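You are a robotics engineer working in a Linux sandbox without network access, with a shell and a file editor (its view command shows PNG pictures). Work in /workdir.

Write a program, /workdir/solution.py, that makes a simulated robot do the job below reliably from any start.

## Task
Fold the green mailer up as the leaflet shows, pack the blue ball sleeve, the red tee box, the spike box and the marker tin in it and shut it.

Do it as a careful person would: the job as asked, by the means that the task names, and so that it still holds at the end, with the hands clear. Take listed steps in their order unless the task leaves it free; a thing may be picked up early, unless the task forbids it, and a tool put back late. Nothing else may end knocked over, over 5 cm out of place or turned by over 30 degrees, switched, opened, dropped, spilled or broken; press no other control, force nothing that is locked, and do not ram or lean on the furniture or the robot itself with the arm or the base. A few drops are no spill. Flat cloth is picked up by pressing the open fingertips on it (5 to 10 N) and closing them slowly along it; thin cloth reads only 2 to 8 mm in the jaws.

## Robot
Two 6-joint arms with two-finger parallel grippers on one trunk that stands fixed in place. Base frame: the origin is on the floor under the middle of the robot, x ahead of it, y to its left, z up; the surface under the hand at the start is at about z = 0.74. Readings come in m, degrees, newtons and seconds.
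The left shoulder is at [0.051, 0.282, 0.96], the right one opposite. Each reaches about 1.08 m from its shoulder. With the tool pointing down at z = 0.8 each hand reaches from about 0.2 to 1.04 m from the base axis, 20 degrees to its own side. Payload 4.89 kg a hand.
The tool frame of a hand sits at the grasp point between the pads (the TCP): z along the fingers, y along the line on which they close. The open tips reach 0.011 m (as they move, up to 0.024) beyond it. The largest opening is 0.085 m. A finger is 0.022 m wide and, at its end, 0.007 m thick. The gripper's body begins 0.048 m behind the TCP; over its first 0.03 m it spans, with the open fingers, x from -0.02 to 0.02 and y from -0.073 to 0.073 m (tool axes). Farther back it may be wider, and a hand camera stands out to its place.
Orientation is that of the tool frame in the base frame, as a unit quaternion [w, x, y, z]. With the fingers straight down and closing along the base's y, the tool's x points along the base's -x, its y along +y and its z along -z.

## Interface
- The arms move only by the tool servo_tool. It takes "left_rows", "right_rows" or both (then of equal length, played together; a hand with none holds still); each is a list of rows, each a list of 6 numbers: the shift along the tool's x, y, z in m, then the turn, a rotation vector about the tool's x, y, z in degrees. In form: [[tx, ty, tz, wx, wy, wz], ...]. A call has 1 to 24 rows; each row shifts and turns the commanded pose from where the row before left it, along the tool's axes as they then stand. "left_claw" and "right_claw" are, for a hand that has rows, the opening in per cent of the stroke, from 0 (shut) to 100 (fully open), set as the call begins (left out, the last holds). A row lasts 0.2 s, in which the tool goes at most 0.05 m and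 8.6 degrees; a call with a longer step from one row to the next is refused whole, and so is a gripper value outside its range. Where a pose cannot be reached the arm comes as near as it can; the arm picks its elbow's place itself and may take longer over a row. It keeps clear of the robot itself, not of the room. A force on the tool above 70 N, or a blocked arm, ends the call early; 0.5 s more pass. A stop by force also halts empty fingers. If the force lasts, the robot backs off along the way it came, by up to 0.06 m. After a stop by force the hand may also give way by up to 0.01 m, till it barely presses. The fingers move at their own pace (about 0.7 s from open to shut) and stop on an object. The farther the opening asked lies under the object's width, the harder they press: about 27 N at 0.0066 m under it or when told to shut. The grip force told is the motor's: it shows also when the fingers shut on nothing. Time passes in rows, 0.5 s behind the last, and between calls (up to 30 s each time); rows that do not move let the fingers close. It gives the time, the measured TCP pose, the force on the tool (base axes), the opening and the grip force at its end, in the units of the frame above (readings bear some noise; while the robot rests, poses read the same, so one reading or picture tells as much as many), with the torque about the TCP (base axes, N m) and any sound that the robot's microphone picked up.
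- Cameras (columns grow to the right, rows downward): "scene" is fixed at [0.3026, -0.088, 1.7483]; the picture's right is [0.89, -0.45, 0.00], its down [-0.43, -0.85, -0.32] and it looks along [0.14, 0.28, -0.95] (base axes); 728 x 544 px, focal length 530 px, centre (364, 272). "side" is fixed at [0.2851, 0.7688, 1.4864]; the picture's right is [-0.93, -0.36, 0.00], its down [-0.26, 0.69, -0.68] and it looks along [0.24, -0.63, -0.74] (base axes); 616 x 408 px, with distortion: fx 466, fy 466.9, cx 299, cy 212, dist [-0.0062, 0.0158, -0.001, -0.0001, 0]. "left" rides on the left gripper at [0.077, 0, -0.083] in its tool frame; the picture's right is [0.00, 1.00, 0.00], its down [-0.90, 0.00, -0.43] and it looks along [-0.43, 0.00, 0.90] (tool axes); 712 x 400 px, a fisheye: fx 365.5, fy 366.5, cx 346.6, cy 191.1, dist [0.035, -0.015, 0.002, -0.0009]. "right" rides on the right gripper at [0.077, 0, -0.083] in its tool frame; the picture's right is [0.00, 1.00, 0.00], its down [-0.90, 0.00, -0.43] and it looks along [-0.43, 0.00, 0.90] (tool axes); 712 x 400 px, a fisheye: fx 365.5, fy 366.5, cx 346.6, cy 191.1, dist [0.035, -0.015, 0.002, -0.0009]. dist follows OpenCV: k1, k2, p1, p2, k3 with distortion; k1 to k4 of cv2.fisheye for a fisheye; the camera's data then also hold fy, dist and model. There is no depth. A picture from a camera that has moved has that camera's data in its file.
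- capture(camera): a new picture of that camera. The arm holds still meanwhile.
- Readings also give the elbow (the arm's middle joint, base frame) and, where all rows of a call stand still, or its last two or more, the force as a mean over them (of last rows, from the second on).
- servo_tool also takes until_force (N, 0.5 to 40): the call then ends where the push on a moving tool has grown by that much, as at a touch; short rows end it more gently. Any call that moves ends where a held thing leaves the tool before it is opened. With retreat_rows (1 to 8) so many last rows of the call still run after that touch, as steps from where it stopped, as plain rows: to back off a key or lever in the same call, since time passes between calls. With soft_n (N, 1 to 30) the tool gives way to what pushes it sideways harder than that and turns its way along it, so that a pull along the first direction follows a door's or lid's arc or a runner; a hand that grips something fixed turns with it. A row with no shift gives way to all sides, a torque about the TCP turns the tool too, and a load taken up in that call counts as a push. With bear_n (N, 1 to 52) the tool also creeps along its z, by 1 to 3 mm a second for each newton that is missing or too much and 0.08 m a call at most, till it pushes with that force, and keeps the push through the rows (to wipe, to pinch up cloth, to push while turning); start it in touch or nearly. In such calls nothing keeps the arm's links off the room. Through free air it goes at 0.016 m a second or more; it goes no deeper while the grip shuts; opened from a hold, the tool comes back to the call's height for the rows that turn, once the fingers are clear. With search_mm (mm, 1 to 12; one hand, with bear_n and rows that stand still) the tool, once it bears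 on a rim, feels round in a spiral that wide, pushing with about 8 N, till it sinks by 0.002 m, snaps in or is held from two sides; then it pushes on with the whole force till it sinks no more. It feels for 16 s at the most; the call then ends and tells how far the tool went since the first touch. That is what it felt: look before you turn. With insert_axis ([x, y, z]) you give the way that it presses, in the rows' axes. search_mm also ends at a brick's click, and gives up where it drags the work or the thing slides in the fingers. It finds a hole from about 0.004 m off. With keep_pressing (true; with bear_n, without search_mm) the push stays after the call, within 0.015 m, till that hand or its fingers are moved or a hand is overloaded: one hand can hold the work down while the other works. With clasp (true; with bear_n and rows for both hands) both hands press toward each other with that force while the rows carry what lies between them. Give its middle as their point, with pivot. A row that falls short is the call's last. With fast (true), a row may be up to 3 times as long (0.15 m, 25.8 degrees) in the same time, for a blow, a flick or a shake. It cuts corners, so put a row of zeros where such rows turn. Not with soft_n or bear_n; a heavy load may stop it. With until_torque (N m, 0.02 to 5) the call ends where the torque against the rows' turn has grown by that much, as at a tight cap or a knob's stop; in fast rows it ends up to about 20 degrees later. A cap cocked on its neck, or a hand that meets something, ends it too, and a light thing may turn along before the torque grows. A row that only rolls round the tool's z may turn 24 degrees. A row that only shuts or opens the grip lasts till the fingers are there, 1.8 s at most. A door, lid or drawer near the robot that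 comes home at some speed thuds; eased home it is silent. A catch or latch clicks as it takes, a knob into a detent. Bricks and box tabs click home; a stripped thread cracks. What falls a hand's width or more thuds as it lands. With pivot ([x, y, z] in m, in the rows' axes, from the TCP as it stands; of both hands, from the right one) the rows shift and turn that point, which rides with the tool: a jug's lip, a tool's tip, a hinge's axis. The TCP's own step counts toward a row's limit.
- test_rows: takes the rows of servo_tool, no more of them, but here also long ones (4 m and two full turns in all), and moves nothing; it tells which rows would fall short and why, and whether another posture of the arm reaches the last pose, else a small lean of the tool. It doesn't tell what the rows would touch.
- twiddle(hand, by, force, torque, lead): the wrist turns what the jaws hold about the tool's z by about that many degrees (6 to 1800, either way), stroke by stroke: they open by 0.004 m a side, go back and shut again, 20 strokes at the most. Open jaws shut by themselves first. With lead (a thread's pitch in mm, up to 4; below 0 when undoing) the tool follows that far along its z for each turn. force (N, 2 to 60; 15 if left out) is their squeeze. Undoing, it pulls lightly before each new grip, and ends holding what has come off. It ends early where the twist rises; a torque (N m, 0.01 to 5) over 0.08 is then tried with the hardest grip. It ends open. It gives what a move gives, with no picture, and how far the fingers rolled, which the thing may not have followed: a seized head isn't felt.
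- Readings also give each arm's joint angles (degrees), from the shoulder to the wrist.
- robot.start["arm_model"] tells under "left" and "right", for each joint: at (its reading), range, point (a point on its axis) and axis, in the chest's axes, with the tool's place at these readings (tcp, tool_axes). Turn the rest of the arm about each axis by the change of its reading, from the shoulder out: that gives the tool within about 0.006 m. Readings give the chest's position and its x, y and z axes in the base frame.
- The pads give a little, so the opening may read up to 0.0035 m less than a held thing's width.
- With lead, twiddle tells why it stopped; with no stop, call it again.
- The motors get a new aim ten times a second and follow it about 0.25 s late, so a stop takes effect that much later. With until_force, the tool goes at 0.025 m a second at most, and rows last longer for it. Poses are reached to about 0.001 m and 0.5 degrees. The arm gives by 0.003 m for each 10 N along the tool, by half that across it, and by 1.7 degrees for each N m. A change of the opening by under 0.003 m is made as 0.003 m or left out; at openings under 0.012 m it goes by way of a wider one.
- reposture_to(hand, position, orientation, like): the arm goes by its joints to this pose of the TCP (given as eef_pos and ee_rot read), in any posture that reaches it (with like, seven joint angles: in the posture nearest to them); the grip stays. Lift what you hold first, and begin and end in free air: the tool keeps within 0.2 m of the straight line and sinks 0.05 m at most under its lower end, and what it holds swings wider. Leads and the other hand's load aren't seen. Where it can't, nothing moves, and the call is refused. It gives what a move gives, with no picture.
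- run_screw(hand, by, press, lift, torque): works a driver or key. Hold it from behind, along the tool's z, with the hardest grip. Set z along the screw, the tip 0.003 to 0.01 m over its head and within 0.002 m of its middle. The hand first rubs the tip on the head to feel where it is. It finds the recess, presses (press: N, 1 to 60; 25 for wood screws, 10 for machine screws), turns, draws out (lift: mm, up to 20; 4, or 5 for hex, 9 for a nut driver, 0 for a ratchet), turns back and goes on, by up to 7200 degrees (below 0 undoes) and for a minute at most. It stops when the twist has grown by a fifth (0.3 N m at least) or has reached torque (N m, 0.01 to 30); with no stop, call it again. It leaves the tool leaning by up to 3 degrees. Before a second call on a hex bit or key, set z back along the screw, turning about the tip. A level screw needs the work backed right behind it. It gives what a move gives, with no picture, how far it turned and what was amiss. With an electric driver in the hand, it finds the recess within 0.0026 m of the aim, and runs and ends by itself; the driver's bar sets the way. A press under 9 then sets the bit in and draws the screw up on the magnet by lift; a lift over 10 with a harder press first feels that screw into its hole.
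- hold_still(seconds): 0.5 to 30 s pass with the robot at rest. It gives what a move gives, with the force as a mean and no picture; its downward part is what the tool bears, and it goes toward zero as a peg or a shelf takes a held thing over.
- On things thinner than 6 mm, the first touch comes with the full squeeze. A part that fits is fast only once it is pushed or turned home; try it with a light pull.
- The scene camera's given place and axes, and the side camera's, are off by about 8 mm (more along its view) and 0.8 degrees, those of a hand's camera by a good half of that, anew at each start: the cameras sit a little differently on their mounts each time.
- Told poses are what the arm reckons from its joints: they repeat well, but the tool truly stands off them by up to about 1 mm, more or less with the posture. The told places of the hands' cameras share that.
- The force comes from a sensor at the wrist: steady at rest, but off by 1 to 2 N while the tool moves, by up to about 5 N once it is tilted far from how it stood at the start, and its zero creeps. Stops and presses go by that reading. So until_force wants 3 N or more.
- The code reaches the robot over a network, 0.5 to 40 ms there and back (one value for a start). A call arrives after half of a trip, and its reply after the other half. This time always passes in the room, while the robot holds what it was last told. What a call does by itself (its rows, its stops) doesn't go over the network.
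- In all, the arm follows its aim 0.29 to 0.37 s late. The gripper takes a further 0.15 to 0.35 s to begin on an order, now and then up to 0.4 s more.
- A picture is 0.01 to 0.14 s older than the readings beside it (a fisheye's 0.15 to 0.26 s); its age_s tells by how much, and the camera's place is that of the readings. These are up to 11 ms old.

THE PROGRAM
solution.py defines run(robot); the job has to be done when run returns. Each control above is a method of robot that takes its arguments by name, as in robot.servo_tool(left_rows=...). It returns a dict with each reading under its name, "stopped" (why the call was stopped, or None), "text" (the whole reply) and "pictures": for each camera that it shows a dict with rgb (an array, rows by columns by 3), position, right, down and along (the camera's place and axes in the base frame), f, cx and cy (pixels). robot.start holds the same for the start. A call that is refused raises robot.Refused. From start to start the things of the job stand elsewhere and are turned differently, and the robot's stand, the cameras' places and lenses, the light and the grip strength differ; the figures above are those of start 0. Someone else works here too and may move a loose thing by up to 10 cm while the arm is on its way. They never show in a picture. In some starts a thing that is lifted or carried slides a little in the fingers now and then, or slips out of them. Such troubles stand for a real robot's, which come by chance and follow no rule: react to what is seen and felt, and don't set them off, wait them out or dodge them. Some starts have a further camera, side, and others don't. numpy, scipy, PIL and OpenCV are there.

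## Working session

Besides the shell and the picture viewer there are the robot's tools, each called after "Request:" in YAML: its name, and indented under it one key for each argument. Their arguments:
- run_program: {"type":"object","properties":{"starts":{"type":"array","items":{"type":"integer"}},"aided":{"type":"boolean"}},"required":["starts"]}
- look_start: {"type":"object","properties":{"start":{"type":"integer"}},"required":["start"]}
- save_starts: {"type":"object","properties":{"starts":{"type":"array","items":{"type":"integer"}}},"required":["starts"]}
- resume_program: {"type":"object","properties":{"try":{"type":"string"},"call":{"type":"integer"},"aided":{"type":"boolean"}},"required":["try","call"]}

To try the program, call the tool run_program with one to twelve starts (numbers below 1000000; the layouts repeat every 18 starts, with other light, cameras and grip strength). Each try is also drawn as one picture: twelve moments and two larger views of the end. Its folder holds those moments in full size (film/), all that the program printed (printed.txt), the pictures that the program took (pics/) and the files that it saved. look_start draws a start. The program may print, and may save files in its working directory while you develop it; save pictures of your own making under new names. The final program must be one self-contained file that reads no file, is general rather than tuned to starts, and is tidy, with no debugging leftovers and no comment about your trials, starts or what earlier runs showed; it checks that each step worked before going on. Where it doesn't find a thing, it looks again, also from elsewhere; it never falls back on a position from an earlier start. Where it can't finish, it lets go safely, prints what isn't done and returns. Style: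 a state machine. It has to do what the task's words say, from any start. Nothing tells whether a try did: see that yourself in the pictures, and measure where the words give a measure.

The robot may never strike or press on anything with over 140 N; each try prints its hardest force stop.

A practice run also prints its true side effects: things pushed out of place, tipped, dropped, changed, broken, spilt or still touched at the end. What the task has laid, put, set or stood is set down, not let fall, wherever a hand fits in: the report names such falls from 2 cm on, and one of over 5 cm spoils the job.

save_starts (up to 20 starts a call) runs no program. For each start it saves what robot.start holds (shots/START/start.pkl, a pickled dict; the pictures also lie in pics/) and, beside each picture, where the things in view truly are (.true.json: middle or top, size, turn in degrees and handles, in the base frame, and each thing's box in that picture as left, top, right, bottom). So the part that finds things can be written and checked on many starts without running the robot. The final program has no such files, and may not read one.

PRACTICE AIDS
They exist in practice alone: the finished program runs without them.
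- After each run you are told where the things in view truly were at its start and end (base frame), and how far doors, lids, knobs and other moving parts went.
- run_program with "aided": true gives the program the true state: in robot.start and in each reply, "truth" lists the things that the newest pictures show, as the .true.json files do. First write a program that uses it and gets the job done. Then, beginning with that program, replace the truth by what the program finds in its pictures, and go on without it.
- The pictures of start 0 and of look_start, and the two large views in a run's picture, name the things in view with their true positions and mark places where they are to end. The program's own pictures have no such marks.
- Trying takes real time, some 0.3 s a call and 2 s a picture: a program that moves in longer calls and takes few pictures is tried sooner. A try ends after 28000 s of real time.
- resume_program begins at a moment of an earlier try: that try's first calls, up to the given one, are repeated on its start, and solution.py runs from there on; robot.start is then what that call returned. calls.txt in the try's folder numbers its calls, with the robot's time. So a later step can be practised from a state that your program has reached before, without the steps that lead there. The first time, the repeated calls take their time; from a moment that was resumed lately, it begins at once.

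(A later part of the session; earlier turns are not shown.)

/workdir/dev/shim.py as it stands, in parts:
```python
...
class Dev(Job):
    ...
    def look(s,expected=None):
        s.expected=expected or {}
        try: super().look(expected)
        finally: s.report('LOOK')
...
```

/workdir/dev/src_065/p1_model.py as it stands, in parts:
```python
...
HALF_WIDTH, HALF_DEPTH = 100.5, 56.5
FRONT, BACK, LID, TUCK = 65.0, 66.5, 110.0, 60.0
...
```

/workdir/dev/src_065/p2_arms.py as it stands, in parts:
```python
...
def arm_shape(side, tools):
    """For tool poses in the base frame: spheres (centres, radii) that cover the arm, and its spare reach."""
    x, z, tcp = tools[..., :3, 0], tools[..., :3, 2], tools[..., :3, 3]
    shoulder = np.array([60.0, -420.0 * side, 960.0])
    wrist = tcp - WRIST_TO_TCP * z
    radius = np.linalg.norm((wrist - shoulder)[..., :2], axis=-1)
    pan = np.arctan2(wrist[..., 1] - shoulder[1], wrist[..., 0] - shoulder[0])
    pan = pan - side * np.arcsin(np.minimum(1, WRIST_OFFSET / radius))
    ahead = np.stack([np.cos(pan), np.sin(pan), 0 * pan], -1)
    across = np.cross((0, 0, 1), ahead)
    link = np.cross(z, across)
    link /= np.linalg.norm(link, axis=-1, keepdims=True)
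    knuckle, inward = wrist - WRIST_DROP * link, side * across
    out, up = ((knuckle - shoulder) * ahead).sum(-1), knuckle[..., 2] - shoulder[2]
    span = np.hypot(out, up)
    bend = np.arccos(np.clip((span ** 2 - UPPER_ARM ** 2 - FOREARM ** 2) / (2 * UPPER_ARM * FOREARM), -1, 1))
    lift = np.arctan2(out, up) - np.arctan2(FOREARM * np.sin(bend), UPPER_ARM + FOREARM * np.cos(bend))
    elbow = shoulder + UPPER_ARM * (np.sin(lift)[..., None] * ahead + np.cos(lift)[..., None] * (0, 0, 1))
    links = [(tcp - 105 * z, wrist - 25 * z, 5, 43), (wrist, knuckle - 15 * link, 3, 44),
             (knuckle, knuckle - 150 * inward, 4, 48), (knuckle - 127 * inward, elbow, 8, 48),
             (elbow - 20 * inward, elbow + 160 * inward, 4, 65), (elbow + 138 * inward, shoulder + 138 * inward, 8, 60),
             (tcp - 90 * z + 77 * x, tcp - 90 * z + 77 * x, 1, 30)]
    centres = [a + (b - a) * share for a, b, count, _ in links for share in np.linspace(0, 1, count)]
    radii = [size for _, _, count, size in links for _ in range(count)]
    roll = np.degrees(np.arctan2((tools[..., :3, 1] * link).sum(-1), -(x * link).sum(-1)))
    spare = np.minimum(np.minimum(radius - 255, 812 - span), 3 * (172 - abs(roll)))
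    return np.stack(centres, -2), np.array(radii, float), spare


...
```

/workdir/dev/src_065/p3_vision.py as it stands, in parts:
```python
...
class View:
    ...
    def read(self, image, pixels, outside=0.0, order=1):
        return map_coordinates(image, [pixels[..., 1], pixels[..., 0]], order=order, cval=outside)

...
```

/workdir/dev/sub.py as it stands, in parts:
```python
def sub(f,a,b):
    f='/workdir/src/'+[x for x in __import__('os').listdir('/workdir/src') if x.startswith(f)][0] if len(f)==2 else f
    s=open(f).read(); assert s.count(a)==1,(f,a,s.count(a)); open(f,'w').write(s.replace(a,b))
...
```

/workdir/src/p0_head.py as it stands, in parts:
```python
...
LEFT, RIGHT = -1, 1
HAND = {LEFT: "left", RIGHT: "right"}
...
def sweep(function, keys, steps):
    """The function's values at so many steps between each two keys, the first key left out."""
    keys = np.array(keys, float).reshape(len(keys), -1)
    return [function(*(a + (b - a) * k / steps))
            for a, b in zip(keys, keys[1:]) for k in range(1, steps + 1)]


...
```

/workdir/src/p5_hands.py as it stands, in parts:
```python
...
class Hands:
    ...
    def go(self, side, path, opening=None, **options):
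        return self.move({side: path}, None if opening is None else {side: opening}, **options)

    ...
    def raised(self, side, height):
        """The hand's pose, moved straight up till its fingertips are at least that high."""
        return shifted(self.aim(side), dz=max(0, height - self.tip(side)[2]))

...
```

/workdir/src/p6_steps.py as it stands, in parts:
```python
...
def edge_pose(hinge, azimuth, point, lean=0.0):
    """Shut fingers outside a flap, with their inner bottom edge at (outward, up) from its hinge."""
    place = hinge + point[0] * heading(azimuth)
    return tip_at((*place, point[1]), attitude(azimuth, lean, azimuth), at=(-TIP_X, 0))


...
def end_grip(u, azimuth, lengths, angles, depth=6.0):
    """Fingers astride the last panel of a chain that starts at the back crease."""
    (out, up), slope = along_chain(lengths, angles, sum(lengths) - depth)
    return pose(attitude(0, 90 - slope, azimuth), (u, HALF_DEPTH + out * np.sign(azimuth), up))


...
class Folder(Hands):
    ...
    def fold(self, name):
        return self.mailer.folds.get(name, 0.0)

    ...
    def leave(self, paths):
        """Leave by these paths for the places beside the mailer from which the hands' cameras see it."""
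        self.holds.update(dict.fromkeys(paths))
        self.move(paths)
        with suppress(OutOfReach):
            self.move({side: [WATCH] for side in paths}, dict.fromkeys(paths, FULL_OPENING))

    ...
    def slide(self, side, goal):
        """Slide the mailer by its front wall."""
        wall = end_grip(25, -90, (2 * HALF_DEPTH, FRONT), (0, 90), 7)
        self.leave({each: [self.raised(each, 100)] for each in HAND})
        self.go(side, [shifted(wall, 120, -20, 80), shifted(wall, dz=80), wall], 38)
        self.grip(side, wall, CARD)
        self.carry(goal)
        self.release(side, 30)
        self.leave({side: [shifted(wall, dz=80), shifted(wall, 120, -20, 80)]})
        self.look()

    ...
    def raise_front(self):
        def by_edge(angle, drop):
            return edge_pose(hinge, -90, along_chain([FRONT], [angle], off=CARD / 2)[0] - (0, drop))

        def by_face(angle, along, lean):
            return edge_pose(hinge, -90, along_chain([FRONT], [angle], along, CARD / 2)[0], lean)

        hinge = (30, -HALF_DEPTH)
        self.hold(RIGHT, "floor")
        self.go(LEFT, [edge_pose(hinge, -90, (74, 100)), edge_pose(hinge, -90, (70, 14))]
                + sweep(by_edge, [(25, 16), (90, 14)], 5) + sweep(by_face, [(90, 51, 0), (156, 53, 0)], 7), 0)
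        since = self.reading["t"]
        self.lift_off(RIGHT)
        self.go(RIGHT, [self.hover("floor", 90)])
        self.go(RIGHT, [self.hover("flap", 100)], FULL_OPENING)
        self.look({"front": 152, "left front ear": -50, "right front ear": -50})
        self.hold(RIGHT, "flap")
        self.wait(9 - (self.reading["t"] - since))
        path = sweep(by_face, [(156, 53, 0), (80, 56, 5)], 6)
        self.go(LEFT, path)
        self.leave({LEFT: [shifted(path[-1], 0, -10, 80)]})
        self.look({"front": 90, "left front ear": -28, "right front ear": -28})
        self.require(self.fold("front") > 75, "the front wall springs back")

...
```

```bash
cd /workdir; cat src/p8_job.py
```

```text
# ------------------------------------------------------------------ the job

ASIDE = tip_at((480, 0, 330), attitude(0, 30, 0), FULL_OPENING)
OVERHEAD = tip_at((140, 0, 190), attitude(-80, 8, 0), FULL_OPENING)
CAMERAS = ("scene", "left", "right")
PRIZES = (SLEEVE, SPIKES, TIN, TEES)
WELL_SEEN, SURE_MATCH = 0.55, 0.93


class Job(Folder):
    """Adds what takes eyes: finding things, choosing where to work, picking, and getting out of trouble."""

    def __init__(self, robot):
        super().__init__(robot)
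        self.mounts, self.places, self.made, self.roomy, self.cramped = {}, {}, set(), set(), Counter()
        self.mailer, self.table, self.board, self.carried = Mailer(450, 35, -90), None, None, None

    def views(self, cameras=CAMERAS):
        self.wait(0.5)
        tools = self.tools()
        for side in HAND:
            free = not self.holds[side] and np.linalg.norm(self.force(side)) < 4
            if free and np.linalg.norm((tools[side] - self.aims[side])[:3, 3]) > 2:
                self.aims[side] = tools[side]
        return [View(camera, self.robot.capture(camera=camera)["pictures"][camera], tools, self.mounts)
                for camera in cameras]

    def views_from(self, frame, tool):
        """Pictures with both hands at that pose of a frame on the table."""
        self.follow({side: [frame @ mirrored(side, tool)] for side in HAND}, dict.fromkeys(HAND, FULL_OPENING))
        return self.views()

    def survey(self):
        """Find the flat blank, true the cameras up on it, and chart what else is on the table."""
        self.mounts.clear()
        aside = self.views_from(on_table(450, 35, -90), ASIDE)
        mailer, seen, _ = fit_mailer(aside[:1], search_mailer(aside[0], Mailer(0, 0, 0), range(0, 360, 10)))
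        self.require(seen > WELL_SEEN, "the mailer is not to be seen")
        self.frame = on_table(np.clip(mailer.x, 440, 650), mailer.y, -90)
        views = aside + self.views_from(self.frame, WATCH) + self.views_from(self.frame, OVERHEAD)
        mailer, _, _ = fit_mailer([view for view in views if view.camera != "scene"], mailer, reaches=(50, 30, 14))
        self.mailer, seen, _ = fit_mailer(views, mailer, cameras=CAMERAS, reaches=(30, 14, 8, 4, 3, 3))
        self.require(seen > 0.7, "the pictures of the mailer do not agree")
        self.frame = self.mailer.frame
        self.chart(aside[0])

    def outside(self, prize):
        u, v, _ = apply(inverse(self.frame), (prize.x, prize.y, 0))
        return abs(u) > HALF_WIDTH or abs(v) > HALF_DEPTH

    def chart(self, view):
        found = [find_thing([view], replace(prize, x=600, y=0), 500) for prize in PRIZES if prize.name not in self.made]
        found = [prize for prize, match in found if match > SURE_MATCH and self.outside(prize)]
        if self.board is None:
            self.require(found, "no prize is to be seen")
            x, y = np.median([(prize.x, prize.y) for prize in found], axis=0)
            self.board, _ = find_thing([view], replace(BOARD, x=x, y=y), 120)
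        self.places = {prize.name: find_thing([view], prize, 12, self.board)[0] for prize in found}
        self.table = Table(view, self.mailer, [self.board, *self.places.values()])

    def latched(self, hand):
        return self.fold(f"{hand} outer") > 82 and self.fold(f"{hand} rim") + self.fold(f"{hand} inner") > 160

    def loose_folds(self):
        """The folds that have been bent and that no latched wall fixes."""
        latched = [hand for hand in HAND.values() if self.latched(hand)]
        fixed = {"tilt", *latched, *(("front", "back") if latched else ())}
        return [name for name in self.mailer.folds if name.endswith("wing") or name.split()[0] not in fixed]

    def sight(self, views, mailer, doubted):
        """The mailer as the views show it, starting from a guess in which the doubted folds may be far off."""
        doubts = {**dict.fromkeys(self.loose_folds(), 3), **dict.fromkeys(doubted, 12)}
        if "grip" in self.holds.values():
            doubts.update(x=0.01, y=0.01, yaw=0.01)
        mailer, _, _ = fit_mailer(views, mailer, doubts, reaches=(14, 8))
        return fit_mailer(views, scan_folds(views, mailer, doubted), doubts)[:2]

    def look(self, expected=None):
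        """Bring the mailer's place and folds up to date; `expected` are the folds that should have changed."""
        expected = expected or {}
        guess = replace(self.mailer, folds={**self.mailer.folds, **expected})
        views = self.views()
        mailer, seen = self.sight(views, guess, expected)
        if seen < WELL_SEEN:
            other = search_mailer(views[0], guess, range(-40, 41, 8))
            mailer, seen = max((mailer, seen), self.sight(views, other, expected), key=lambda pair: pair[1])
        self.require(seen > 0.3, "the mailer is not to be seen")
        self.mailer, self.frame = mailer, mailer.frame
        self.require(np.hypot(mailer.x - guess.x, mailer.y - guess.y) < 25, "the mailer has been moved")

    def ways_to_carry(self):
        if self.fold("front") > 75:
            return [methodcall("slide", side) for side in HAND if side == RIGHT or TEES.name not in self.made]
        flat = all(abs(self.fold(name)) < 10 for name in ("tilt", "back", "front"))
        return [methodcall("cage", corner) for corner in (-1, 1) if flat]

    def make_room(self, state):
        """Slide the mailer to where the arms have room for this state and the next, unless they have it already."""
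        if state in self.roomy or self.table is None:
            return
        group = [state] if self.cramped[state] else FIRST_FOLDS if state in FIRST_FOLDS else LATER_STEPS
        group = [name for name in group if not STATES[name].done(self, name)]
        far_hands = HAND if "raise the back wall" in group else [LEFT]
        works = {hand: Rehearsal([STATES[name].action for name in group], self.mailer.folds, hand) for hand in far_hands}
        for reluctance in (100, 400, 900):
            plans = [(np.inf, self.far_hand, None, None)]
            for carry in self.ways_to_carry():
                carrying = Rehearsal([lambda hands: carry(hands, None)], self.mailer.folds)
                for hand, work in works.items():
                    there, here, goal = best_place(self.table, self.mailer, work, carrying, 30 * self.cramped[state])
                    handicap = 300 if hand == RIGHT else 0
                    plans += [(here + handicap - reluctance, hand, None, None), (there + handicap, hand, carry, goal)]
            _, self.far_hand, carry, goal = min(plans, key=lambda plan: plan[0])
            if carry is None:
                break
            carry(self, goal)
        self.roomy = set(group)

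    def over(self, prize, height):
        """The pose for gripping the prize, with the fingertips at that height."""
        u, v, _ = apply(inverse(self.frame), (prize.x, prize.y, 0))
        camera = prize.yaw - self.mailer.yaw + PLACES[prize.name][1]
        camera = -90 if prize.is_round else wrapped(camera + 45, 180) - 45
        return tip_at((u, v, height), attitude(camera), grip_width(prize))

    def seek(self, prize):
        """Look for the prize all over the table, with the hands out of the way."""
        self.leave({side: [self.raised(side, 130)] for side in HAND})
        self.chart(self.views_from(on_table(450, 35, -90), ASIDE)[0])
        self.leave({side: [WATCH] for side in HAND})

    def shows(self, prize):
        """Whether the right hand's camera sees the prize at its place in the box."""
        _, camera, (u, v, floor) = PLACES[prize.name]
        self.go(RIGHT, [tip_at((u, -22, TRAVEL), attitude(camera), grip_width(prize))])
        x, y, _ = apply(self.frame, (u, v, 0))
        return coverage(self.views(["right"])[0], replace(prize, x=x, y=y, yaw=self.mailer.yaw, base=floor)) > 0.22

    def pick(self, prize):
        """Grip the prize where the pictures from right above it show it, and lift it."""
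        last, width = self.places[prize.name], grip_width(prize)
        self.go(RIGHT, [self.raised(RIGHT, TRAVEL), past_lid(self.raised(RIGHT, TRAVEL)),
                        past_lid(self.over(last, TRAVEL))], width + 18)
        for _ in range(3):
            last = self.places.pop(prize.name)
            self.go(RIGHT, [self.over(last, TRAVEL)])
            prize, match = find_thing(self.views(("scene", "right")), last, 115, self.board)
            self.require(match > SURE_MATCH, f"the {prize.name} is no longer there")
            self.places[prize.name] = prize
            if np.hypot(prize.x - last.x, prize.y - last.y) < 10:
                break
        top = prize.base + prize.height
        grip = self.over(prize, top - PLACES[prize.name][0])
        self.go(RIGHT, [self.over(prize, top + 25)])
        self.require(not self.go(RIGHT, [grip], step=10, until_force=6), f"the fingers land on the {prize.name}")
        self.grip(RIGHT, grip, width - 1, width - 8)
        self.carried = self.aims[RIGHT]
        self.go(RIGHT, [shifted(grip, dz=30), self.over(prize, TRAVEL)], step=40)

    def put(self, prize):
        super().put(prize)
        self.carried = None

    def pack(self, prize):
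        if prize.name not in self.places:
            self.seek(prize)
        if prize.name in self.places:
            super().pack(prize)
        else:
            self.require(self.shows(prize), f"the {prize.name} is not to be seen")

    def as_far_as_possible(self, side, tool, opening=None):
        with suppress(OutOfReach):
            self.go(side, [tool], opening)

    def let_go(self):
        """Put back what the hand carries, free both hands and take them out beside the mailer."""
        if self.carried is not None and self.holds[RIGHT]:
            origin = inverse(self.frame) @ self.carried
            here, there = self.raised(RIGHT, TRAVEL), shifted(origin, dz=TRAVEL - origin[2, 3] + 20)
            self.go(RIGHT, [here, past_lid(here), past_lid(there), there], step=40)
            self.go(RIGHT, [shifted(origin, dz=-4)], step=10, until_force=4)
        self.carried = None
        for side in sorted(HAND, key=lambda side: self.holds[side] in SPOTS):
            if self.holds[side] == "grip" or 1.5 < self.opening(side) < 20:
                self.release(side, min(self.opening(side) + 22, FULL_OPENING))
            self.holds[side] = None
            if self.tip(side)[0] < 170 or self.tip(side)[2] < 150:
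                self.as_far_as_possible(side, self.aim(side) @ pose(position=(0, 0, -45)))
                self.as_far_as_possible(side, self.raised(side, 280 if self.tip(side)[0] < 170 else 150))
                self.as_far_as_possible(side, shifted(self.aim(side), max(0, 205 - self.tip(side)[0])))
            self.as_far_as_possible(side, WATCH, FULL_OPENING)

    def recover(self, state):
        """After a failed step: get clear and see how things stand."""
        self.made.discard(state)
        self.roomy.clear()
        if self.table is None:
            return
        for action in (self.let_go, self.let_go, lambda: self.look({name: self.fold(name) for name in STATES[state].folds})):
            try:
                action()
            except Failed as trouble:
                print(f"while recovering: {trouble}")


def methodcall(name, *first):
    return lambda hands, *more: getattr(hands, name)(*first, *more)


@dataclass
class State:
    """An action, the folds that it bends, and the test that its result stands."""
    action: object
    folds: tuple = ()
    test: object = None
    once: bool = False
    again: str = ""

    def done(self, job, name):
        return (name in job.made or not self.once) and (self.test is None or self.test(job))


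def bent(**least):
    return lambda job: all(job.fold(name.replace("_", " ")) > angle for name, angle in least.items())


def wall_states(side):
    hand = HAND[side]
    outer, rim, inner = folds = f"{hand} outer", f"{hand} rim", f"{hand} inner"
    return {f"lift the {hand} wall": State(methodcall("lift_wall", side), folds, lambda job: sum(map(job.fold, folds)) > 8),
            f"crease the {hand} wall": State(methodcall("crease_wall", side), folds,
                                             lambda job: job.fold(outer) > 25 and job.fold(rim) + job.fold(inner) > 55, once=True),
            f"latch the {hand} wall": State(methodcall("latch_wall", side), folds, methodcall("latched", hand), again=f"crease the {hand} wall")}


STATES = {
    "survey": State(methodcall("survey"), once=True),
    "crease the back": State(methodcall("crease_back"), ("tilt", "back", "front"),
                             lambda job: job.fold("tilt") + job.fold("back") > 12 and job.fold("front") > 15),
    "raise the front wall": State(methodcall("raise_front"), ("tilt", "back", "front"), bent(front=45), once=True),
    "raise the back wall": State(methodcall("raise_back"), ("tilt", "back", "lid", "tuck"), bent(back=45), once=True),
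    **{f"fold the {hand} {wall} ear": State(methodcall("fold_ear", side, wall), (f"{hand} {wall} ear",),
                                            bent(**{f"{hand} {wall} ear": 60}))
       for side, hand in HAND.items() for wall in ("back", "front")},
    "square the walls": State(methodcall("square_walls"), ("front", "back"), once=True),
    **wall_states(RIGHT),
    **wall_states(LEFT),
    "open the lid": State(methodcall("open_lid"), ("lid", "tuck"),
                          lambda job: job.fold("lid") < -10 or TEES.name in job.made and not 15 < job.fold("lid") < 78),
    SLEEVE.name: State(methodcall("pack", SLEEVE), once=True),
    "push the sleeve back": State(methodcall("push_sleeve"), once=True),
    SPIKES.name: State(methodcall("pack", SPIKES), once=True),
    "push the spike box aside": State(methodcall("push_spikes"), once=True),
    TIN.name: State(methodcall("pack", TIN), once=True),
    TEES.name: State(methodcall("pack", TEES), once=True),
    **{f"fold the {hand} wing": State(methodcall("fold_wing", side), (f"{hand} wing",), bent(**{f"{hand} wing": 75}))
       for side, hand in reversed(HAND.items())},
    "shut the lid": State(methodcall("shut_lid"), ("lid", "tuck"), bent(lid=78)),
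    "seat the lid": State(methodcall("seat_lid"), ("lid",), bent(lid=84), once=True),
}
FIRST_FOLDS, LATER_STEPS = list(STATES)[1:4], list(STATES)[4:]
ATTEMPTS = 6


def work(job):
    """The state machine: the next state is always the first one whose result does not stand."""
    attempts = dict.fromkeys(STATES, 0)
    while waiting := [name for name, state in STATES.items() if not state.done(job, name)]:
        name = waiting[0]
        attempts[name] += 1
        if attempts[name] > ATTEMPTS:
            job.recover(name)
            print("Not done:", "; ".join(waiting))
            return
        try:
            job.make_room(name)
            STATES[name].action(job)
            job.made.add(name)
            job.require(STATES[name].done(job, name), "it did not hold")
        except Failed as trouble:
            print(f"{name}: {trouble}")
            job.cramped[name] += isinstance(trouble, OutOfReach)
            job.recover(name)
            if not STATES[name].done(job, name):
                job.made.discard(STATES[name].again)
    print("The mailer is folded, packed and shut.")


def run(robot):
    work(Job(robot))
```

```bash
cd /workdir; cat src/p0_head.py src/p2_arms.py src/p5_hands.py src/p7_plan.py; cat dev/sub.py dev/mk.sh dev/sum.sh
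```

```text
"""Fold the green mailer, pack the four prizes in it and shut it.

Lengths are in mm and angles in degrees. The mailer's frame lies on the table under the middle
of its floor: u to the right, v toward the lid, z up. A hand's poses are written for the right
hand in that frame and mirrored for the left, so u always grows toward the hand's own side.
"""
import re
from collections import Counter
from contextlib import suppress
from dataclasses import dataclass, field, replace

import cv2
import numpy as np
from scipy.ndimage import distance_transform_edt, map_coordinates
from scipy.optimize import minimize
from scipy.spatial.transform import Rotation

LEFT, RIGHT = -1, 1
HAND = {LEFT: "left", RIGHT: "right"}
TABLE_Z = 740.0


class Failed(Exception):
    """A step did not work."""


class OutOfReach(Failed):
    """The arm came only as near to a pose as it could."""


# ------------------------------------------------------------------ rigid motions

def turn(axis, angle):
    axis = np.asarray(axis, float)
    return cv2.Rodrigues(axis / np.linalg.norm(axis) * np.radians(angle))[0]


def pose(rotation=np.eye(3), position=(0, 0, 0)):
    matrix = np.eye(4)
    matrix[:3, :3], matrix[:3, 3] = rotation, position
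    return matrix


def inverse(a):
    return pose(a[:3, :3].T, -a[:3, :3].T @ a[:3, 3])


def apply(a, points):
    return np.asarray(points, float) @ a[:3, :3].T + a[:3, 3]


def shifted(a, du=0.0, dv=0.0, dz=0.0):
    return pose(position=(du, dv, dz)) @ a


def hinged(axis, angle, point):
    rotation = turn(axis, angle)
    return pose(rotation, point - rotation @ point)


def on_table(x, y, yaw):
    return pose(turn((0, 0, 1), yaw), (x, y, TABLE_Z))


def turn_between(a, b):
    return Rotation.from_matrix(a[:3, :3].T @ b[:3, :3]).as_rotvec()


def blend(a, b, share):
    rotation = a[:3, :3] @ cv2.Rodrigues(turn_between(a, b) * share)[0]
    return pose(rotation, a[:3, 3] + share * (b[:3, 3] - a[:3, 3]))


def heading(angle):
    return np.array([np.cos(np.radians(angle)), np.sin(np.radians(angle))])


def wrapped(angle, period=360.0):
    return (angle + period / 2) % period - period / 2


def sweep(function, keys, steps):
    """The function's values at so many steps between each two keys, the first key left out."""
    keys = np.array(keys, float).reshape(len(keys), -1)
    return [function(*(a + (b - a) * k / steps))
            for a, b in zip(keys, keys[1:]) for k in range(1, steps + 1)]


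def lookup(table, key):
    table = np.array(table, float)
    return [np.interp(key, table[:, 0], column) for column in table.T[1:]]


# ------------------------------------------------------------------ the arms' shape

UPPER_ARM, FOREARM, WRIST_OFFSET, WRIST_DROP, WRIST_TO_TCP = 425.0, 392.2, 134.0, 100.0, 242.1
TIP_X, TIP_Y = 11.0, 7.0
IN_HAND = 7  # so many of an arm's first spheres ride with its tool


def arm_shape(side, tools):
    """For tool poses in the base frame: spheres (centres, radii) that cover the arm, and its spare reach."""
    x, z, tcp = tools[..., :3, 0], tools[..., :3, 2], tools[..., :3, 3]
    shoulder = np.array([60.0, -420.0 * side, 960.0])
    wrist = tcp - WRIST_TO_TCP * z
    radius = np.linalg.norm((wrist - shoulder)[..., :2], axis=-1)
    pan = np.arctan2(wrist[..., 1] - shoulder[1], wrist[..., 0] - shoulder[0])
    pan = pan - side * np.arcsin(np.minimum(1, WRIST_OFFSET / radius))
    ahead = np.stack([np.cos(pan), np.sin(pan), 0 * pan], -1)
    across = np.cross((0, 0, 1), ahead)
    link = np.cross(z, across)
    link /= np.linalg.norm(link, axis=-1, keepdims=True)
    knuckle, inward = wrist - WRIST_DROP * link, side * across
    out, up = ((knuckle - shoulder) * ahead).sum(-1), knuckle[..., 2] - shoulder[2]
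    span = np.hypot(out, up)
    bend = np.arccos(np.clip((span ** 2 - UPPER_ARM ** 2 - FOREARM ** 2) / (2 * UPPER_ARM * FOREARM), -1, 1))
    lift = np.arctan2(out, up) - np.arctan2(FOREARM * np.sin(bend), UPPER_ARM + FOREARM * np.cos(bend))
    elbow = shoulder + UPPER_ARM * (np.sin(lift)[..., None] * ahead + np.cos(lift)[..., None] * (0, 0, 1))
    links = [(tcp - 90 * z + 77 * x, tcp - 90 * z + 77 * x, 1, 30), (tcp - 105 * z, wrist - 25 * z, 5, 43),
             (wrist, knuckle - 15 * link, 3, 54),
             (knuckle, knuckle - 150 * inward, 4, 54), (knuckle - 127 * inward, elbow, 8, 54),
             (elbow - 20 * inward, elbow + 160 * inward, 4, 85), (elbow + 138 * inward, shoulder + 138 * inward, 8, 72)]
    centres = [a + (b - a) * share for a, b, count, _ in links for share in np.linspace(0, 1, count)]
    radii = [size for _, _, count, size in links for _ in range(count)]
    roll = np.degrees(np.arctan2((tools[..., :3, 1] * link).sum(-1), -(x * link).sum(-1)))
    spare = np.minimum(np.minimum(radius - 270, 818 - span), 3 * (172 - abs(roll)))
    return np.stack(centres, -2), np.array(radii, float), spare


# Spheres (x, y, z, radius) in the tool's frame that cover a gripper at any opening.
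GRIPPER = np.array([(0, y, z, 26) for y in (-50, -25, 0, 25, 50) for z in (-70, -40)]
                   + [(0, y, 0, 18) for y in (-36, -12, 12, 36)], float)
# Fewer spheres that also cover the shut fingertips, the camera and the wrist.
HAND_SPHERES = np.array([(0, 0, 14, 13), (0, 30, -30, 24), (0, -30, -30, 24), (0, 45, -60, 28), (0, -45, -60, 28),
                         (77, 0, -90, 30), (0, 0, -110, 45), (0, 0, -170, 45), (0, 0, -240, 55)], float)


def tip_reach(opening):
    """How far the fingertips stand beyond the TCP."""
    return np.sqrt(57.15 ** 2 - (opening / 2 - 5.4) ** 2) - 32.9


def attitude(camera=0.0, lean=0.0, toward=0.0):
    """Fingers down with the camera on the side `camera`; then the wrist leans toward `toward`."""
    return turn((*heading(toward + 90), 0), lean) @ turn((0, 0, 1), camera) @ np.diag([1.0, -1, -1])


def tip_at(point, rotation, opening=0.0, at=(0, 0)):
    """The tool pose that puts the place `at` (tool x, y) of the fingertips' plane on the point."""
    return pose(rotation, np.array(point, float) - rotation @ (*at, tip_reach(opening)))


def tip_support(rotation, normal, opening=0.0):
    """How far the middle of the fingertips stands off a plane that their corner touches."""
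    return abs(rotation[:, 0] @ normal) * TIP_X + abs(rotation[:, 1] @ normal) * (opening / 2 + TIP_Y)


# ------------------------------------------------------------------ moving the hands

FULL_OPENING = 85.0
FINGER_ROWS = 5  # so many rows pass at a path's first pose while the fingers open or close


def mirrored(side, tool):
    return tool if side == RIGHT else np.diag([-1.0, 1, 1, 1]) @ tool @ np.diag([1.0, -1, 1, 1])


def in_steps(starts, paths, step):
    """Both hands' paths cut into rows of at most `step` mm and 8 degrees: a list of {side: pose}."""
    rows, last = [], {side: starts[side] for side in paths}
    for index in range(max(map(len, paths.values()))):
        goal = {side: path[min(index, len(path) - 1)] for side, path in paths.items()}
        count = int(max(max(np.linalg.norm(goal[side][:3, 3] - last[side][:3, 3]) / step,
                            np.degrees(np.linalg.norm(turn_between(last[side], goal[side]))) / 8)
                        for side in paths) - 1e-6) + 1
        rows += [{side: blend(last[side], goal[side], k / count) for side in paths} for k in range(1, count + 1)]
        last = goal
    return rows


class Hands:
    """Moves the hands along paths that are given in a frame on the table, each for its own side."""

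    def __init__(self, robot):
        self.robot, self.reading = robot, robot.start
        self.frame = np.eye(4)
        self.aims = self.tools()
        self.holds, self.clicks = {LEFT: None, RIGHT: None}, 0

    def tools(self):
        return {side: pose(Rotation.from_quat(np.roll(self.reading[f"{hand}_ee_rot"], -1)).as_matrix(),
                           1000 * np.array(self.reading[f"{hand}_eef_pos"])) for side, hand in HAND.items()}

    def opening(self, side):
        return 1000 * self.reading[f"{HAND[side]}_gripper_width"]

    def force(self, side):
        return self.reading[f"{HAND[side]}_contact_force"] @ self.frame[:3, :3] * (side, 1, 1)

    def aim(self, side):
        return mirrored(side, inverse(self.frame) @ self.aims[side])

    def tip(self, side):
        tool = mirrored(side, inverse(self.frame) @ self.tools()[side])
        return apply(tool, (0, 0, tip_reach(self.opening(side))))

    def require(self, condition, trouble):
        if not condition:
            raise Failed(trouble)

    def wait(self, seconds):
        self.reading = self.robot.hold_still(seconds=float(max(seconds, 0.5)))

    def play(self, rows, openings, options):
        """One call of the robot; gives the row in which it stopped short, if it did."""
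        arguments = {f"{HAND[side]}_claw": 100 * opening / FULL_OPENING for side, opening in openings.items()}
        for side in rows[0]:
            poses = [self.aims[side]] + [row[side] for row in rows]
            arguments[f"{HAND[side]}_rows"] = [
                [*map(float, (inverse(a) @ b)[:3, 3] / 1000), *map(float, np.degrees(turn_between(a, b)))]
                for a, b in zip(poses, poses[1:])]
        self.reading = self.robot.servo_tool(**arguments, **options)
        self.clicks += self.reading["text"].partition("heard:")[2].count("click")
        if "out of reach" in self.reading["text"]:
            self.aims = {**self.aims, **{side: self.tools()[side] for side in rows[0]}}
            raise OutOfReach("a pose is out of reach")
        if not self.reading["stopped"]:
            self.aims = {**self.aims, **rows[-1]}
            return None
        self.aims = self.tools()
        row = re.search(r"row (\d+)", self.reading["stopped"])
        return int(row.group(1)) if row else 1

    def follow(self, paths, openings, step=49, rest=0, **options):
        """Follow paths in the base frame; tells whether a touch ended them."""
        if any(abs(opening - self.opening(side)) > 20 and len(paths[side]) > 1 for side, opening in openings.items()):
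            paths = {side: path[:1] * FINGER_ROWS + path[1:] for side, path in paths.items()}
        rows = in_steps(self.aims, paths, step)
        rows += rows[-1:] * rest
        for _ in range(20):
            idle = {side: [aim] for side, aim in self.aims.items() if side not in paths and self.holds[side]}
            stop = self.play(rows[:24], openings, options)
            if stop is None:
                rows, openings = rows[24:], {}
                if not rows:
                    return False
                continue
            reason = self.reading["stopped"]
            if "as much as was asked" in reason:
                return True
            # Card that springs off an open finger counts as a held thing leaving the tool.
            self.require("held thing" in reason, reason)
            for side in paths:
                if self.holds[side] == "grip":
                    self.holds[side] = None
                    raise Failed("the grip slipped")
            if idle:
                self.follow(idle, {})
            rows = in_steps(self.aims, {side: [row[side] for row in rows[stop - 1:]] for side in paths}, step)
        raise Failed("a move keeps stopping")

    def move(self, paths, openings=None, **options):
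        return self.follow({side: [self.frame @ mirrored(side, tool) for tool in path] for side, path in paths.items()},
                           openings or {}, **options)

    def go(self, side, path, opening=None, **options):
        return self.move({side: path}, None if opening is None else {side: opening}, **options)

    def settle(self, side, tool, heights):
        """Come down on the pose by these heights, and take out what the free arm stands off its aim."""
        for height in heights:
            self.aims[side] = blend(self.aims[side], self.tools()[side], 0.55)
            self.go(side, [shifted(tool, dz=height)])

    def raised(self, side, height):
        """The hand's pose, moved straight up till its fingertips are at least that high."""
        return shifted(self.aim(side), dz=max(0, height - self.tip(side)[2]))

    def grip(self, side, tool, width, opening=0.0):
        """Go to the pose while the fingers close on something that should be `width` thick."""
        self.go(side, [tool], opening, rest=4)
        self.require(abs(self.opening(side) - width) < 1.4 + 0.08 * width,
                     f"the fingers closed to {self.opening(side):.1f} mm in place of {width:.0f}")
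        self.holds[side] = "grip"

    def release(self, side, opening):
        self.holds[side] = None
        self.go(side, [self.aim(side)], opening, rest=3)

    def press(self, side, point, rotation, opening, force):
        """Come down on the point till the fingertips press with that force."""
        touch = shifted(tip_at(point, rotation, opening), dz=tip_support(rotation, (0, 0, 1), opening))
        self.go(side, [shifted(touch, dz=25), shifted(touch, dz=4)], opening)
        idle, depth = self.force(side)[2], force / 3
        for _ in range(4):
            self.go(side, [shifted(touch, dz=-depth)], step=4, rest=1)
            missing = force - (self.force(side)[2] - idle)
            if missing < 2.5:
                break
            depth += min(missing / 2.8, 4)
        self.require(-20 < missing < 5, "the fingers met no firm surface where they expected one")


# ------------------------------------------------------------------ where on the table to work

class Rehearsal(Folder):
    """Goes through steps without the robot and collects the poses that they ask of the hands."""

    def __init__(self, actions, folds, far_hand=LEFT):
        self.mailer, self.frame, self.reading = Mailer(0, 0, 0, dict(folds)), np.eye(4), {"t": 0}
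        self.aims = {side: mirrored(side, WATCH) for side in HAND}
        self.holds, self.far_hand, self.kept = dict.fromkeys(HAND), far_hand, []
        for action in actions:
            action(self)
        self.poses = {side: np.array([aims[side] for aims in self.kept]) for side in HAND}

    def play(self, rows, openings, options):
        if not self.kept:
            self.kept.append({**self.aims, **rows[-1]})
            rows = rows[-1:]
        for row in rows:
            self.aims = {**self.aims, **row}
            wrists = [apply(aims[side], (60, 0, -250)) for side in HAND for aims in (self.aims, self.kept[-1])]
            if max(np.linalg.norm(np.diff(wrists, axis=0)[::2], axis=1)) > (12 if row is rows[-1] else 45):
                self.kept.append(self.aims)

    def look(self, expected=None):
        self.mailer.folds.update(expected or {})

    def tools(self):
        return self.aims

    def opening(self, side):
        return 0.0

    def force(self, side):
        return np.zeros(3)

    def ignore(self, *arguments):
        pass

    require = wait = carry = pick = shows = ignore


def hand_margins(table, frame, poses):
    """The least spare reach, gap between the arms and gap to things on the table over these poses."""
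    tools = {side: frame @ poses[side] for side in HAND}
    (left, radii, left_spare), (right, _, right_spare) = (arm_shape(side, tools[side]) for side in (LEFT, RIGHT))
    squares = (left ** 2).sum(-1)[:, :, None] + (right ** 2).sum(-1)[:, None] - 2 * left @ right.transpose(0, 2, 1)
    gaps = np.sqrt(squares.min(0)) - radii[:, None] - radii
    apart = min(gaps[IN_HAND:].min(), gaps[:, IN_HAND:].min())
    both = np.concatenate(list(tools.values()))
    spheres = HAND_SPHERES[:, :3] @ both[:, :3, :3].transpose(0, 2, 1) + both[:, None, :3, 3]
    return min(left_spare.min(), right_spare.min()), apart, (table.clearance(spheres) - HAND_SPHERES[:, 3]).min()


def shortfall(margins, wanted):
    """A cost that grows slowly as margins fall below those wanted, and fast once they are used up."""
    return float((np.maximum(0, np.subtract(wanted, margins)) ** 2 + 10 * np.minimum(0, margins) ** 2).sum())


def best_place(table, mailer, work, carrying, extra):
    """The place where the rehearsed work fits best: (cost there, cost of staying, mailer there).

    `carrying` is the rehearsal of how the hands take hold of the mailer to slide it,
    and `extra` is how much more room than usual the arms want.
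    """
    card = np.vstack([apply(frame, EDGES[name][0][::3]) for name, frame in panel_frames(mailer.folds).items()])
    pressed = [(u, v, 0) for u, v in rectangle(-200, 200, -45, 45)]
    here = min(5, table.clearance(apply(mailer.frame, card)).min())

    def cost(step):
        frame = mailer.changed(("x", "y", "yaw"), step).frame
        total = shortfall([*hand_margins(table, frame, work.poses), table.clearance(apply(frame, card)).min(),
                           table.support(apply(frame, pressed)).min()], [20 + extra, 12 + extra, 25, 22, 15])
        if any(step):
            frames = [blend(mailer.frame, frame, share) for share in (0, 0.25, 0.5, 0.75, 1)]
            margins = np.min([hand_margins(table, between, carrying.poses) for between in frames[::2]], axis=0)
            passing = min(table.clearance(apply(between, card)).min() for between in frames) - here
            total += 60 + shortfall([*margins, passing], [5, 0, 8, 0])
        return total + 0.004 * (step[0] ** 2 + step[1] ** 2) + 0.04 * step[2] ** 2

    steps = [(x, y, wrapped(yaw - mailer.yaw))
             for x in range(-120, 121, 60) for y in range(-120, 121, 60) for yaw in (-135, -112, -90)]
    simplex = np.vstack([np.zeros(3), np.diag([25, 25, 8])])
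    found = min((minimize(cost, start, method="Nelder-Mead", options={"initial_simplex": start + simplex, "maxfev": 70})
                 for start in sorted(steps, key=cost)[:2]), key=lambda result: result.fun)
    return found.fun, cost((0, 0, 0)), mailer.changed(("x", "y", "yaw"), found.x)
def sub(f,a,b):
    f='/workdir/src/'+[x for x in __import__('os').listdir('/workdir/src') if x.startswith(f)][0] if len(f)==2 else f
    s=open(f).read(); assert s.count(a)==1,(f,a,s.count(a)); open(f,'w').write(s.replace(a,b))
def between(f,a,b,new):
    f='/workdir/src/'+[x for x in __import__('os').listdir('/workdir/src') if x.startswith(f)][0] if len(f)==2 else f
    s=open(f).read(); assert s.count(a)==1,(f,a,s.count(a)); i=s.index(a); j=s.index(b,i+1); open(f,'w').write(s[:i]+new+s[j:])
#!/bin/bash
# usage: mk.sh "TRUTH=1; STOP='x'" [extra files]
cd /workdir; o="$1"; shift
cat src/p[0-8]*.py dev/shim.py > solution.py; echo "TRUTH=0; STOP=None; MAXFAIL=99; RESUME=None; DUMP_PUT=0" >> solution.py; echo "$o" >> solution.py
for f in "$@"; do cat $f >> solution.py; done
python3 -m py_compile solution.py
#!/bin/bash
# short summary of runs: failures and ends
for d in /workdir/runs/$1_start*; do echo "== $(basename $d)"; awk '/^=====/{st=$0} /^!!/{print substr(st,7) " -> " substr($0,4,150)} /^END/{print substr(st,7) " " $0} /Traceback|Error/{print}' $d/log.txt; done
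```

```bash
cd /workdir; cp -r src dev/src_069; python3 - <<'E'
exec(open('dev/sub.py').read())
# 1
sub('p6','''        self.go(LEFT, [edge_pose(hinge, -90, (74, 100)), edge_pose(hinge, -90, (70, 14))]
                + sweep(by_edge, [(25, 16), (90, 14)], 5) + sweep(by_face, [(90, 51, 0), (156, 53, 0)], 7), 0)
''','''        self.go(LEFT, [edge_pose(hinge, -90, (74, 100)), edge_pose(hinge, -90, (70, 14))]
                + sweep(by_edge, [(25, 16), (90, 14)], 5) + sweep(by_face, [(90, 51), (120, 52)], 4), 0)
        self.go(LEFT, sweep(by_face, [(120, 52), (156, 53)], 14))
''')
sub('p6','def by_face(angle, along, lean):','def by_face(angle, along, lean=0):')
# 2
sub('p6','''        wall = end_grip(25, -90, (2 * HALF_DEPTH, FRONT), (0, 90), 7)
        self.leave({each: [self.raised(each, 100)] for each in HAND})
''','''        self.leave({each: [self.raised(each, 100)] for each in HAND})
        if self.fold("back") < 45:
            self.look({name: self.fold(name) for name in ("tilt", "back")})
        wall = end_grip(25, -90, (2 * HALF_DEPTH, FRONT), (self.fold("tilt"), 90), 7)
''')
# 3
sub('p2','818 - span','812 - span')
E
grep -n "turn_flap" src/*.py; sed -n 1,111p src/p1_model.py; cat dev/shim.py
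```

```text
src/p6_steps.py:287:    def turn_flap(self, side, name, at, start, entry, leave):
src/p6_steps.py:307:        self.turn_flap(side, name, at, -34 if wall == "back" else -44, (30, 0, 25), (35, 0, 0))
src/p6_steps.py:515:        self.turn_flap(side, name, at, -8, (45, 0, 15), (55, 0, 10))
# ------------------------------------------------------------------ the mailer

CARD = 3.0
HALF_WIDTH, HALF_DEPTH = 100.5, 56.5
FRONT, BACK, LID, TUCK = 65.0, 66.5, 110.0, 60.0
OUTER, RIM, INNER = 67.5, 7.0, 65.5


def rectangle(u0, u1, v0, v1):
    return [(u0, v0), (u1, v0), (u1, v1), (u0, v1)]


def make_panels():
    """name: (parent, a point of its crease, the way outward from it, outline on the flat blank)."""
    ear = [(97.5, 59.5), (149, 59.5), (149, 104), (124, 118.5), (97.5, 120.5)]
    wing = [(90, 125), (104, 129), (118, 138), (132, 152), (146, 173), (146, 205), (90, 226)]
    tuck = [(84.5, 233), (84.5, 275), (79, 287), (67, 292)]
    panels = {
        "floor": (None, None, None, rectangle(-100.5, 100.5, -56.5, 56.5)),
        "front": ("floor", (0, -56.5), (0, -1), rectangle(-97.5, 97.5, -122, -56.5)),
        "back": ("floor", (0, 56.5), (0, 1), rectangle(-97.5, 97.5, 56.5, 123)),
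        "lid": ("back", (0, 123), (0, 1), rectangle(-90, 90, 123, 233)),
        "tuck": ("lid", (0, 233), (0, 1), tuck + [(-u, v) for u, v in tuck[::-1]]),
    }
    for side, hand in HAND.items():
        for name, parent, crease, outline in (
                ("back ear", "back", 97.5, ear),
                ("front ear", "front", 97.5, [(u, -v) for u, v in ear[::-1]]),
                ("wing", "lid", 90, wing),
                ("outer", "floor", 100.5, rectangle(100.5, 168, -57.5, 57.5)),
                ("rim", f"{hand} outer", 168, rectangle(168, 175, -56, 56)),
                ("inner", f"{hand} rim", 175, [(175, -54), (238.5, -50.5), (238.5, 50.5), (175, 54)])):
            panels[f"{hand} {name}"] = (parent, (side * crease, 0), (side, 0),
                                        [(side * u, v) for u, v in outline][::side])
    return panels


PANELS = make_panels()


def panel_frames(folds):
    """Where each panel's middle plane lies in the mailer's frame.

    The fold "tilt" raises the floor about the back crease and leaves the back wall where it is.
    """
    frames = {}
    for name, (parent, crease, outward, _) in PANELS.items():
        if parent is None:
            frames[name] = pose(position=(0, 0, CARD / 2)) @ hinged(
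                (-1, 0, 0), folds.get("tilt", 0), np.array([0, HALF_DEPTH, 0]))
        else:
            angle = folds.get(name, 0) + (folds.get("tilt", 0) if name == "back" else 0)
            frames[name] = frames[parent] @ hinged((outward[1], -outward[0], 0), angle, np.array([*crease, 0]))
    return frames


def outline_samples(outline, spacing=5.0):
    """Points along an outline, with the directions along it and out of it."""
    points, tangents = [], []
    for a, b in zip(outline, outline[1:] + outline[:1]):
        a, b = np.array([*a, 0.0]), np.array([*b, 0.0])
        length = np.linalg.norm(b - a)
        count = max(1, round(length / spacing))
        points += [a + (b - a) * (k + 0.5) / count for k in range(count)]
        tangents += [(b - a) / length] * count
    return np.array(points), np.array(tangents), np.cross(tangents, (0, 0, 1))


EDGES = {name: outline_samples(panel[3]) for name, panel in PANELS.items()}


@dataclass
class Mailer:
    x: float
    y: float
    yaw: float
    folds: dict = field(default_factory=dict)

    @property
    def frame(self):
        return on_table(self.x, self.y, self.yaw)

    def frames(self):
        frame = self.frame
        return {name: frame @ panel for name, panel in panel_frames(self.folds).items()}

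    def changed(self, names, steps):
        """A copy with these of x, y, yaw and the folds changed by the steps."""
        other = Mailer(self.x, self.y, self.yaw, dict(self.folds))
        for name, step in zip(names, steps):
            if name in ("x", "y", "yaw"):
                setattr(other, name, getattr(other, name) + step)
            else:
                other.folds[name] = other.folds.get(name, 0) + step
        return other


def along_chain(lengths, angles, distance=None, off=0.0):
    """(outward, up) from the first crease to a point of a chain of panels, and its slope there.

    The point lies `off` outside the middle plane and `distance` along the chain (default: its end).
    """
    point, slope = np.array([0, CARD / 2]), 0.0
    distance = sum(lengths) if distance is None else distance
    for index, (length, angle) in enumerate(zip(lengths, angles)):
        slope += angle
        if distance <= length or index == len(lengths) - 1:
            return point + distance * heading(slope) + off * heading(slope - 90), slope
        point, distance = point + length * heading(slope), distance - length




# ================= dev shim =================
import os, pickle, builtins, time, traceback, glob
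TN={'back wall':'back','front wall':'front','lid':'lid','tuck flap':'tuck'}
for _h in ('left','right'): TN.update({_h+' lid wing':_h+' wing',_h+' back ear':_h+' back ear',_h+' front ear':_h+' front ear',_h+' outer wall':_h+' outer',_h+' wall top':_h+' rim',_h+' inner wall':_h+' inner'})
PN={SLEEVE.name:'blue ball sleeve',TEES.name:'red tee box',SPIKES.name:'spike box',TIN.name:'marker tin'}
def short(n): return ''.join(w[0].upper() if w in('left','right') else w[:2] for w in n.split())
def true_mailer(tr):
    t=tr['green mailer']; m=Mailer(t['centre'][0]*1000,t['centre'][1]*1000,t['yaw'],{v:tr['green mailer '+k]['now'] for k,v in TN.items() if 'green mailer '+k in tr})
    P=[];Q=[]
    for k,v in TN.items():
        if 'green mailer '+k in tr and ('wall' in k or k in('lid','tuck flap')) and 'pivot' in tr['green mailer '+k]:
            par,c,_,_=PANELS[v]; P.append((par,c)); Q.append(np.array(tr['green mailer '+k]['pivot'][:2])*1000)
    if P:
        F=panel_frames(m.folds); A=np.array([apply(F[par],[*c,0])[:2] for par,c in P]+[[0,0]]); B=np.array(Q+[[m.x,m.y]])
        ok=np.linalg.norm(apply(m.frame,np.c_[A,0*A[:,0]])[:,:2]-B,axis=1)<2.5
        A,B=A[ok],B[ok]
        if ok.sum()>3:
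            a,b=A-A.mean(0),B-B.mean(0); yaw=np.degrees(np.arctan2((a[:,0]*b[:,1]-a[:,1]*b[:,0]).sum(),(a*b).sum()))
            c=B.mean(0)-turn((0,0,1),yaw)[:2,:2]@A.mean(0); m=Mailer(c[0],c[1],m.yaw+np.clip(wrapped(yaw-m.yaw),-.5,.5),m.folds)
    return m
def log(*a):
    with open('log.txt','a') as f: builtins.print(*a,file=f)
def print(*a): log('!!',*a); builtins.print(*a)
def V(x): return '(%s)'%' '.join('%.1f'%v for v in x)
class Counting:
    def __init__(s,robot,n=0): s.r,s.n,s.start,s.Refused,s.truth=robot,n,robot.start,robot.Refused,{}; s.note(robot.start)
    def note(s,r): s.now={t['name']:t for t in r.get('truth',[])}; s.truth.update(s.now)
    def __getattr__(s,k):
        def f(**kw):
            r=getattr(s.r,k)(**kw); s.n+=1; s.note(r); return r
        return f
class Dev(Job):
    last={}; nv=0; state=''; expected=None
    def line(s,tag,sides):
        r=s.robot; o=[]
        for k,v in TN.items():
            t=r.now.get('green mailer '+k)
            if t and abs(t['now']-s.last.get(v,0))>=2: o.append('%s=%.0f'%(short(v),t['now'])); s.last[v]=t['now']
        t=r.now.get('green mailer')
        if t:
            p=apply(inverse(s.frame),np.array(t['centre'])*1000); q='| %.0f %.0f %.0f y%.0f t%s'%(*p,wrapped(t['yaw']-np.degrees(np.arctan2(s.frame[1,0],s.frame[0,0]))),t.get('tilt'))
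            o.append(q)
        x=[l[:170] for l in s.reading['text'].split('\n') if not l.startswith(('t:','left_','right_','chest','left joints','right joints','stops so'))]
        x=['(%s%.0f)'%(HAND[h][0],np.linalg.norm(s.force(h))) for h in HAND if h not in sides and np.linalg.norm(s.force(h))>2.5]+x
        log('#%d t%.0f'%(r.n,s.reading['t']),tag,*['%s%s F%s w%.1f'%(HAND[h][0].upper(),V(s.tip(h)),V(s.force(h)),s.opening(h)) for h in sides],*o,*x)
    def caller(s):
        return '.'.join([f.name for f in traceback.extract_stack() if f.name not in('caller','play','follow','move','go','<lambda>','wait','line')][-1:])
    def play(s,rows,openings,options):
        try: return super().play(rows,openings,options)
        finally: s.line(s.caller(),list(rows[0]))
    def views(s,cameras=CAMERAS):
        vs=super().views(cameras); s.nv+=1; os.makedirs('d',exist_ok=True)
        pickle.dump(dict(state=s.state,call=s.robot.n,pics={v.camera:{**v.lens,'rgb':cv2.imencode('.png',v.lens['rgb'])[1]} for v in vs},tools=s.tools(),truth=dict(s.robot.truth),mounts=dict(s.mounts),
            mailer=(s.mailer.x,s.mailer.y,s.mailer.yaw,dict(s.mailer.folds)),expected=s.expected,holds=dict(s.holds)),open('d/%03d.pkl'%s.nv,'wb'))
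        s.expected=None
        return vs
    def report(s,tag):
        if 'green mailer' not in s.robot.truth: log('  ',tag,'v%d'%s.nv,'%.0f %.0f %.1f'%(s.mailer.x,s.mailer.y,s.mailer.yaw),getattr(s,'seen',''),*['%s=%.0f'%(short(k),v) for k,v in s.mailer.folds.items()]); return
        t=true_mailer(s.robot.truth); m=s.mailer; d=apply(inverse(t.frame),[m.x,m.y,740])
        log('  ',tag,'v%d'%s.nv,'err',V([d[0],d[1],wrapped(m.yaw-t.yaw)]),getattr(s,'seen',''),*['%s=%.0f/%.0f'%(short(k),m.folds.get(k,0),v) for k,v in t.folds.items() if abs(v-m.folds.get(k,0))>5])
        if TRUTH:
            s.mailer=Mailer(t.x,t.y,t.yaw,{k:t.folds.get(k,0) for k in m.folds}); s.frame=s.mailer.frame
    def sight(s,*a):
        r=super().sight(*a); s.seen='seen %.2f'%r[1]; return r
    def look(s,expected=None):
        s.expected=expected or {}
        try: super().look(expected)
        finally: s.report('LOOK')
    def chart(s,view):
        s.report('CHART'); super().chart(view); log('   mounts',{k:V(v) for k,v in s.mounts.items()},[(p.name,round(p.x),round(p.y),round(p.yaw),p.base) for p in [s.board,*s.places.values()]])
        np.savez_compressed('table.npz',inside=s.table.inside.astype(np.float16),room=s.table.room.astype(np.float16))
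    def carry(s,goal): log('   CARRY to %.0f %.0f %.0f far %d'%(goal.x,goal.y,goal.yaw,s.far_hand)); super().carry(goal)
    def prize_line(s,tag,p):
        t=s.robot.truth.get(PN[p.name])
        if t: log('  ',tag,p.name,V(apply(inverse(s.frame),np.array(t['centre'])*1000)),'yaw',round(wrapped(t['yaw']-s.mailer.yaw,180)),'tilt',t.get('tilt'))
    def pick(s,p):
        super().pick(p); q=s.places[p.name]; log('   PICKED',p.name,V(apply(inverse(s.frame),(q.x,q.y,740))),round(wrapped(q.yaw-s.mailer.yaw,180)),q.base); s.prize_line('TRUE',p)
    def shows(s,p):
        r=super().shows(p); s.prize_line('PUT',p); return r
    def push_sleeve(s):
        super().push_sleeve(); s.prize_line('NUDGED',SLEEVE)
    def push_spikes(s):
        super().push_spikes(); s.prize_line('NUDGED',SLEEVE); s.prize_line('NUDGED',SPIKES)
    def save(s):
        pickle.dump(dict(n=s.robot.n,truth=s.robot.truth,aims=s.aims,holds=s.holds,frame=s.frame,mounts=s.mounts,made=s.made,roomy=s.roomy,far=s.far_hand,nv=s.nv,mailer=vars(s.mailer),
            places={k:vars(v) for k,v in s.places.items()},board=s.board and vars(s.board)),open('s%04d.pkl'%s.robot.n,'wb'))
    def load(s,d,n):
        q=pickle.load(open('%s/s%04d.pkl'%(d,n),'rb')); s.robot.n=n; s.robot.truth={**q['truth'],**s.robot.truth}
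        s.aims,s.holds,s.frame,s.mounts,s.made,s.far_hand,s.nv=(q[k] for k in('aims','holds','frame','mounts','made','far','nv'))
        s.roomy=q.get('roomy',set(STATES)); s.mailer=Mailer(**q['mailer']); s.places={k:Thing(**v) for k,v in q['places'].items()}; s.board=Thing(**q['board'])
        z=np.load(d+'/table.npz'); s.table=Table.__new__(Table); s.table.inside,s.table.room=z['inside'].astype(float),z['room'].astype(float)
        np.savez_compressed('table.npz',**z)
class Quit(BaseException): pass
def run(robot):
    job=Dev(Counting(robot)); fails=[0]
    if RESUME: job.load(glob.glob('/workdir/runs/%s'%RESUME[0])[0],RESUME[1])
    room=job.make_room
    def make_room(name):
        job.state=name; log('=====',name,'#%d'%job.robot.n,'t%.0f'%job.reading['t']); job.save()
        if name==STOP or fails[0]>=MAXFAIL: raise Quit
        room(name)
    job.make_room=make_room
    rec=job.recover
    def recover(n): fails[0]+=1; log('===== RECOVER',n); rec(n)
    job.recover=recover
    try:
        if 'HOOK' in globals(): HOOK(job)
        work(job)
    except Quit: pass
    except Exception: log(traceback.format_exc()); raise
    log('END t%.0f'%job.reading['t'])
```

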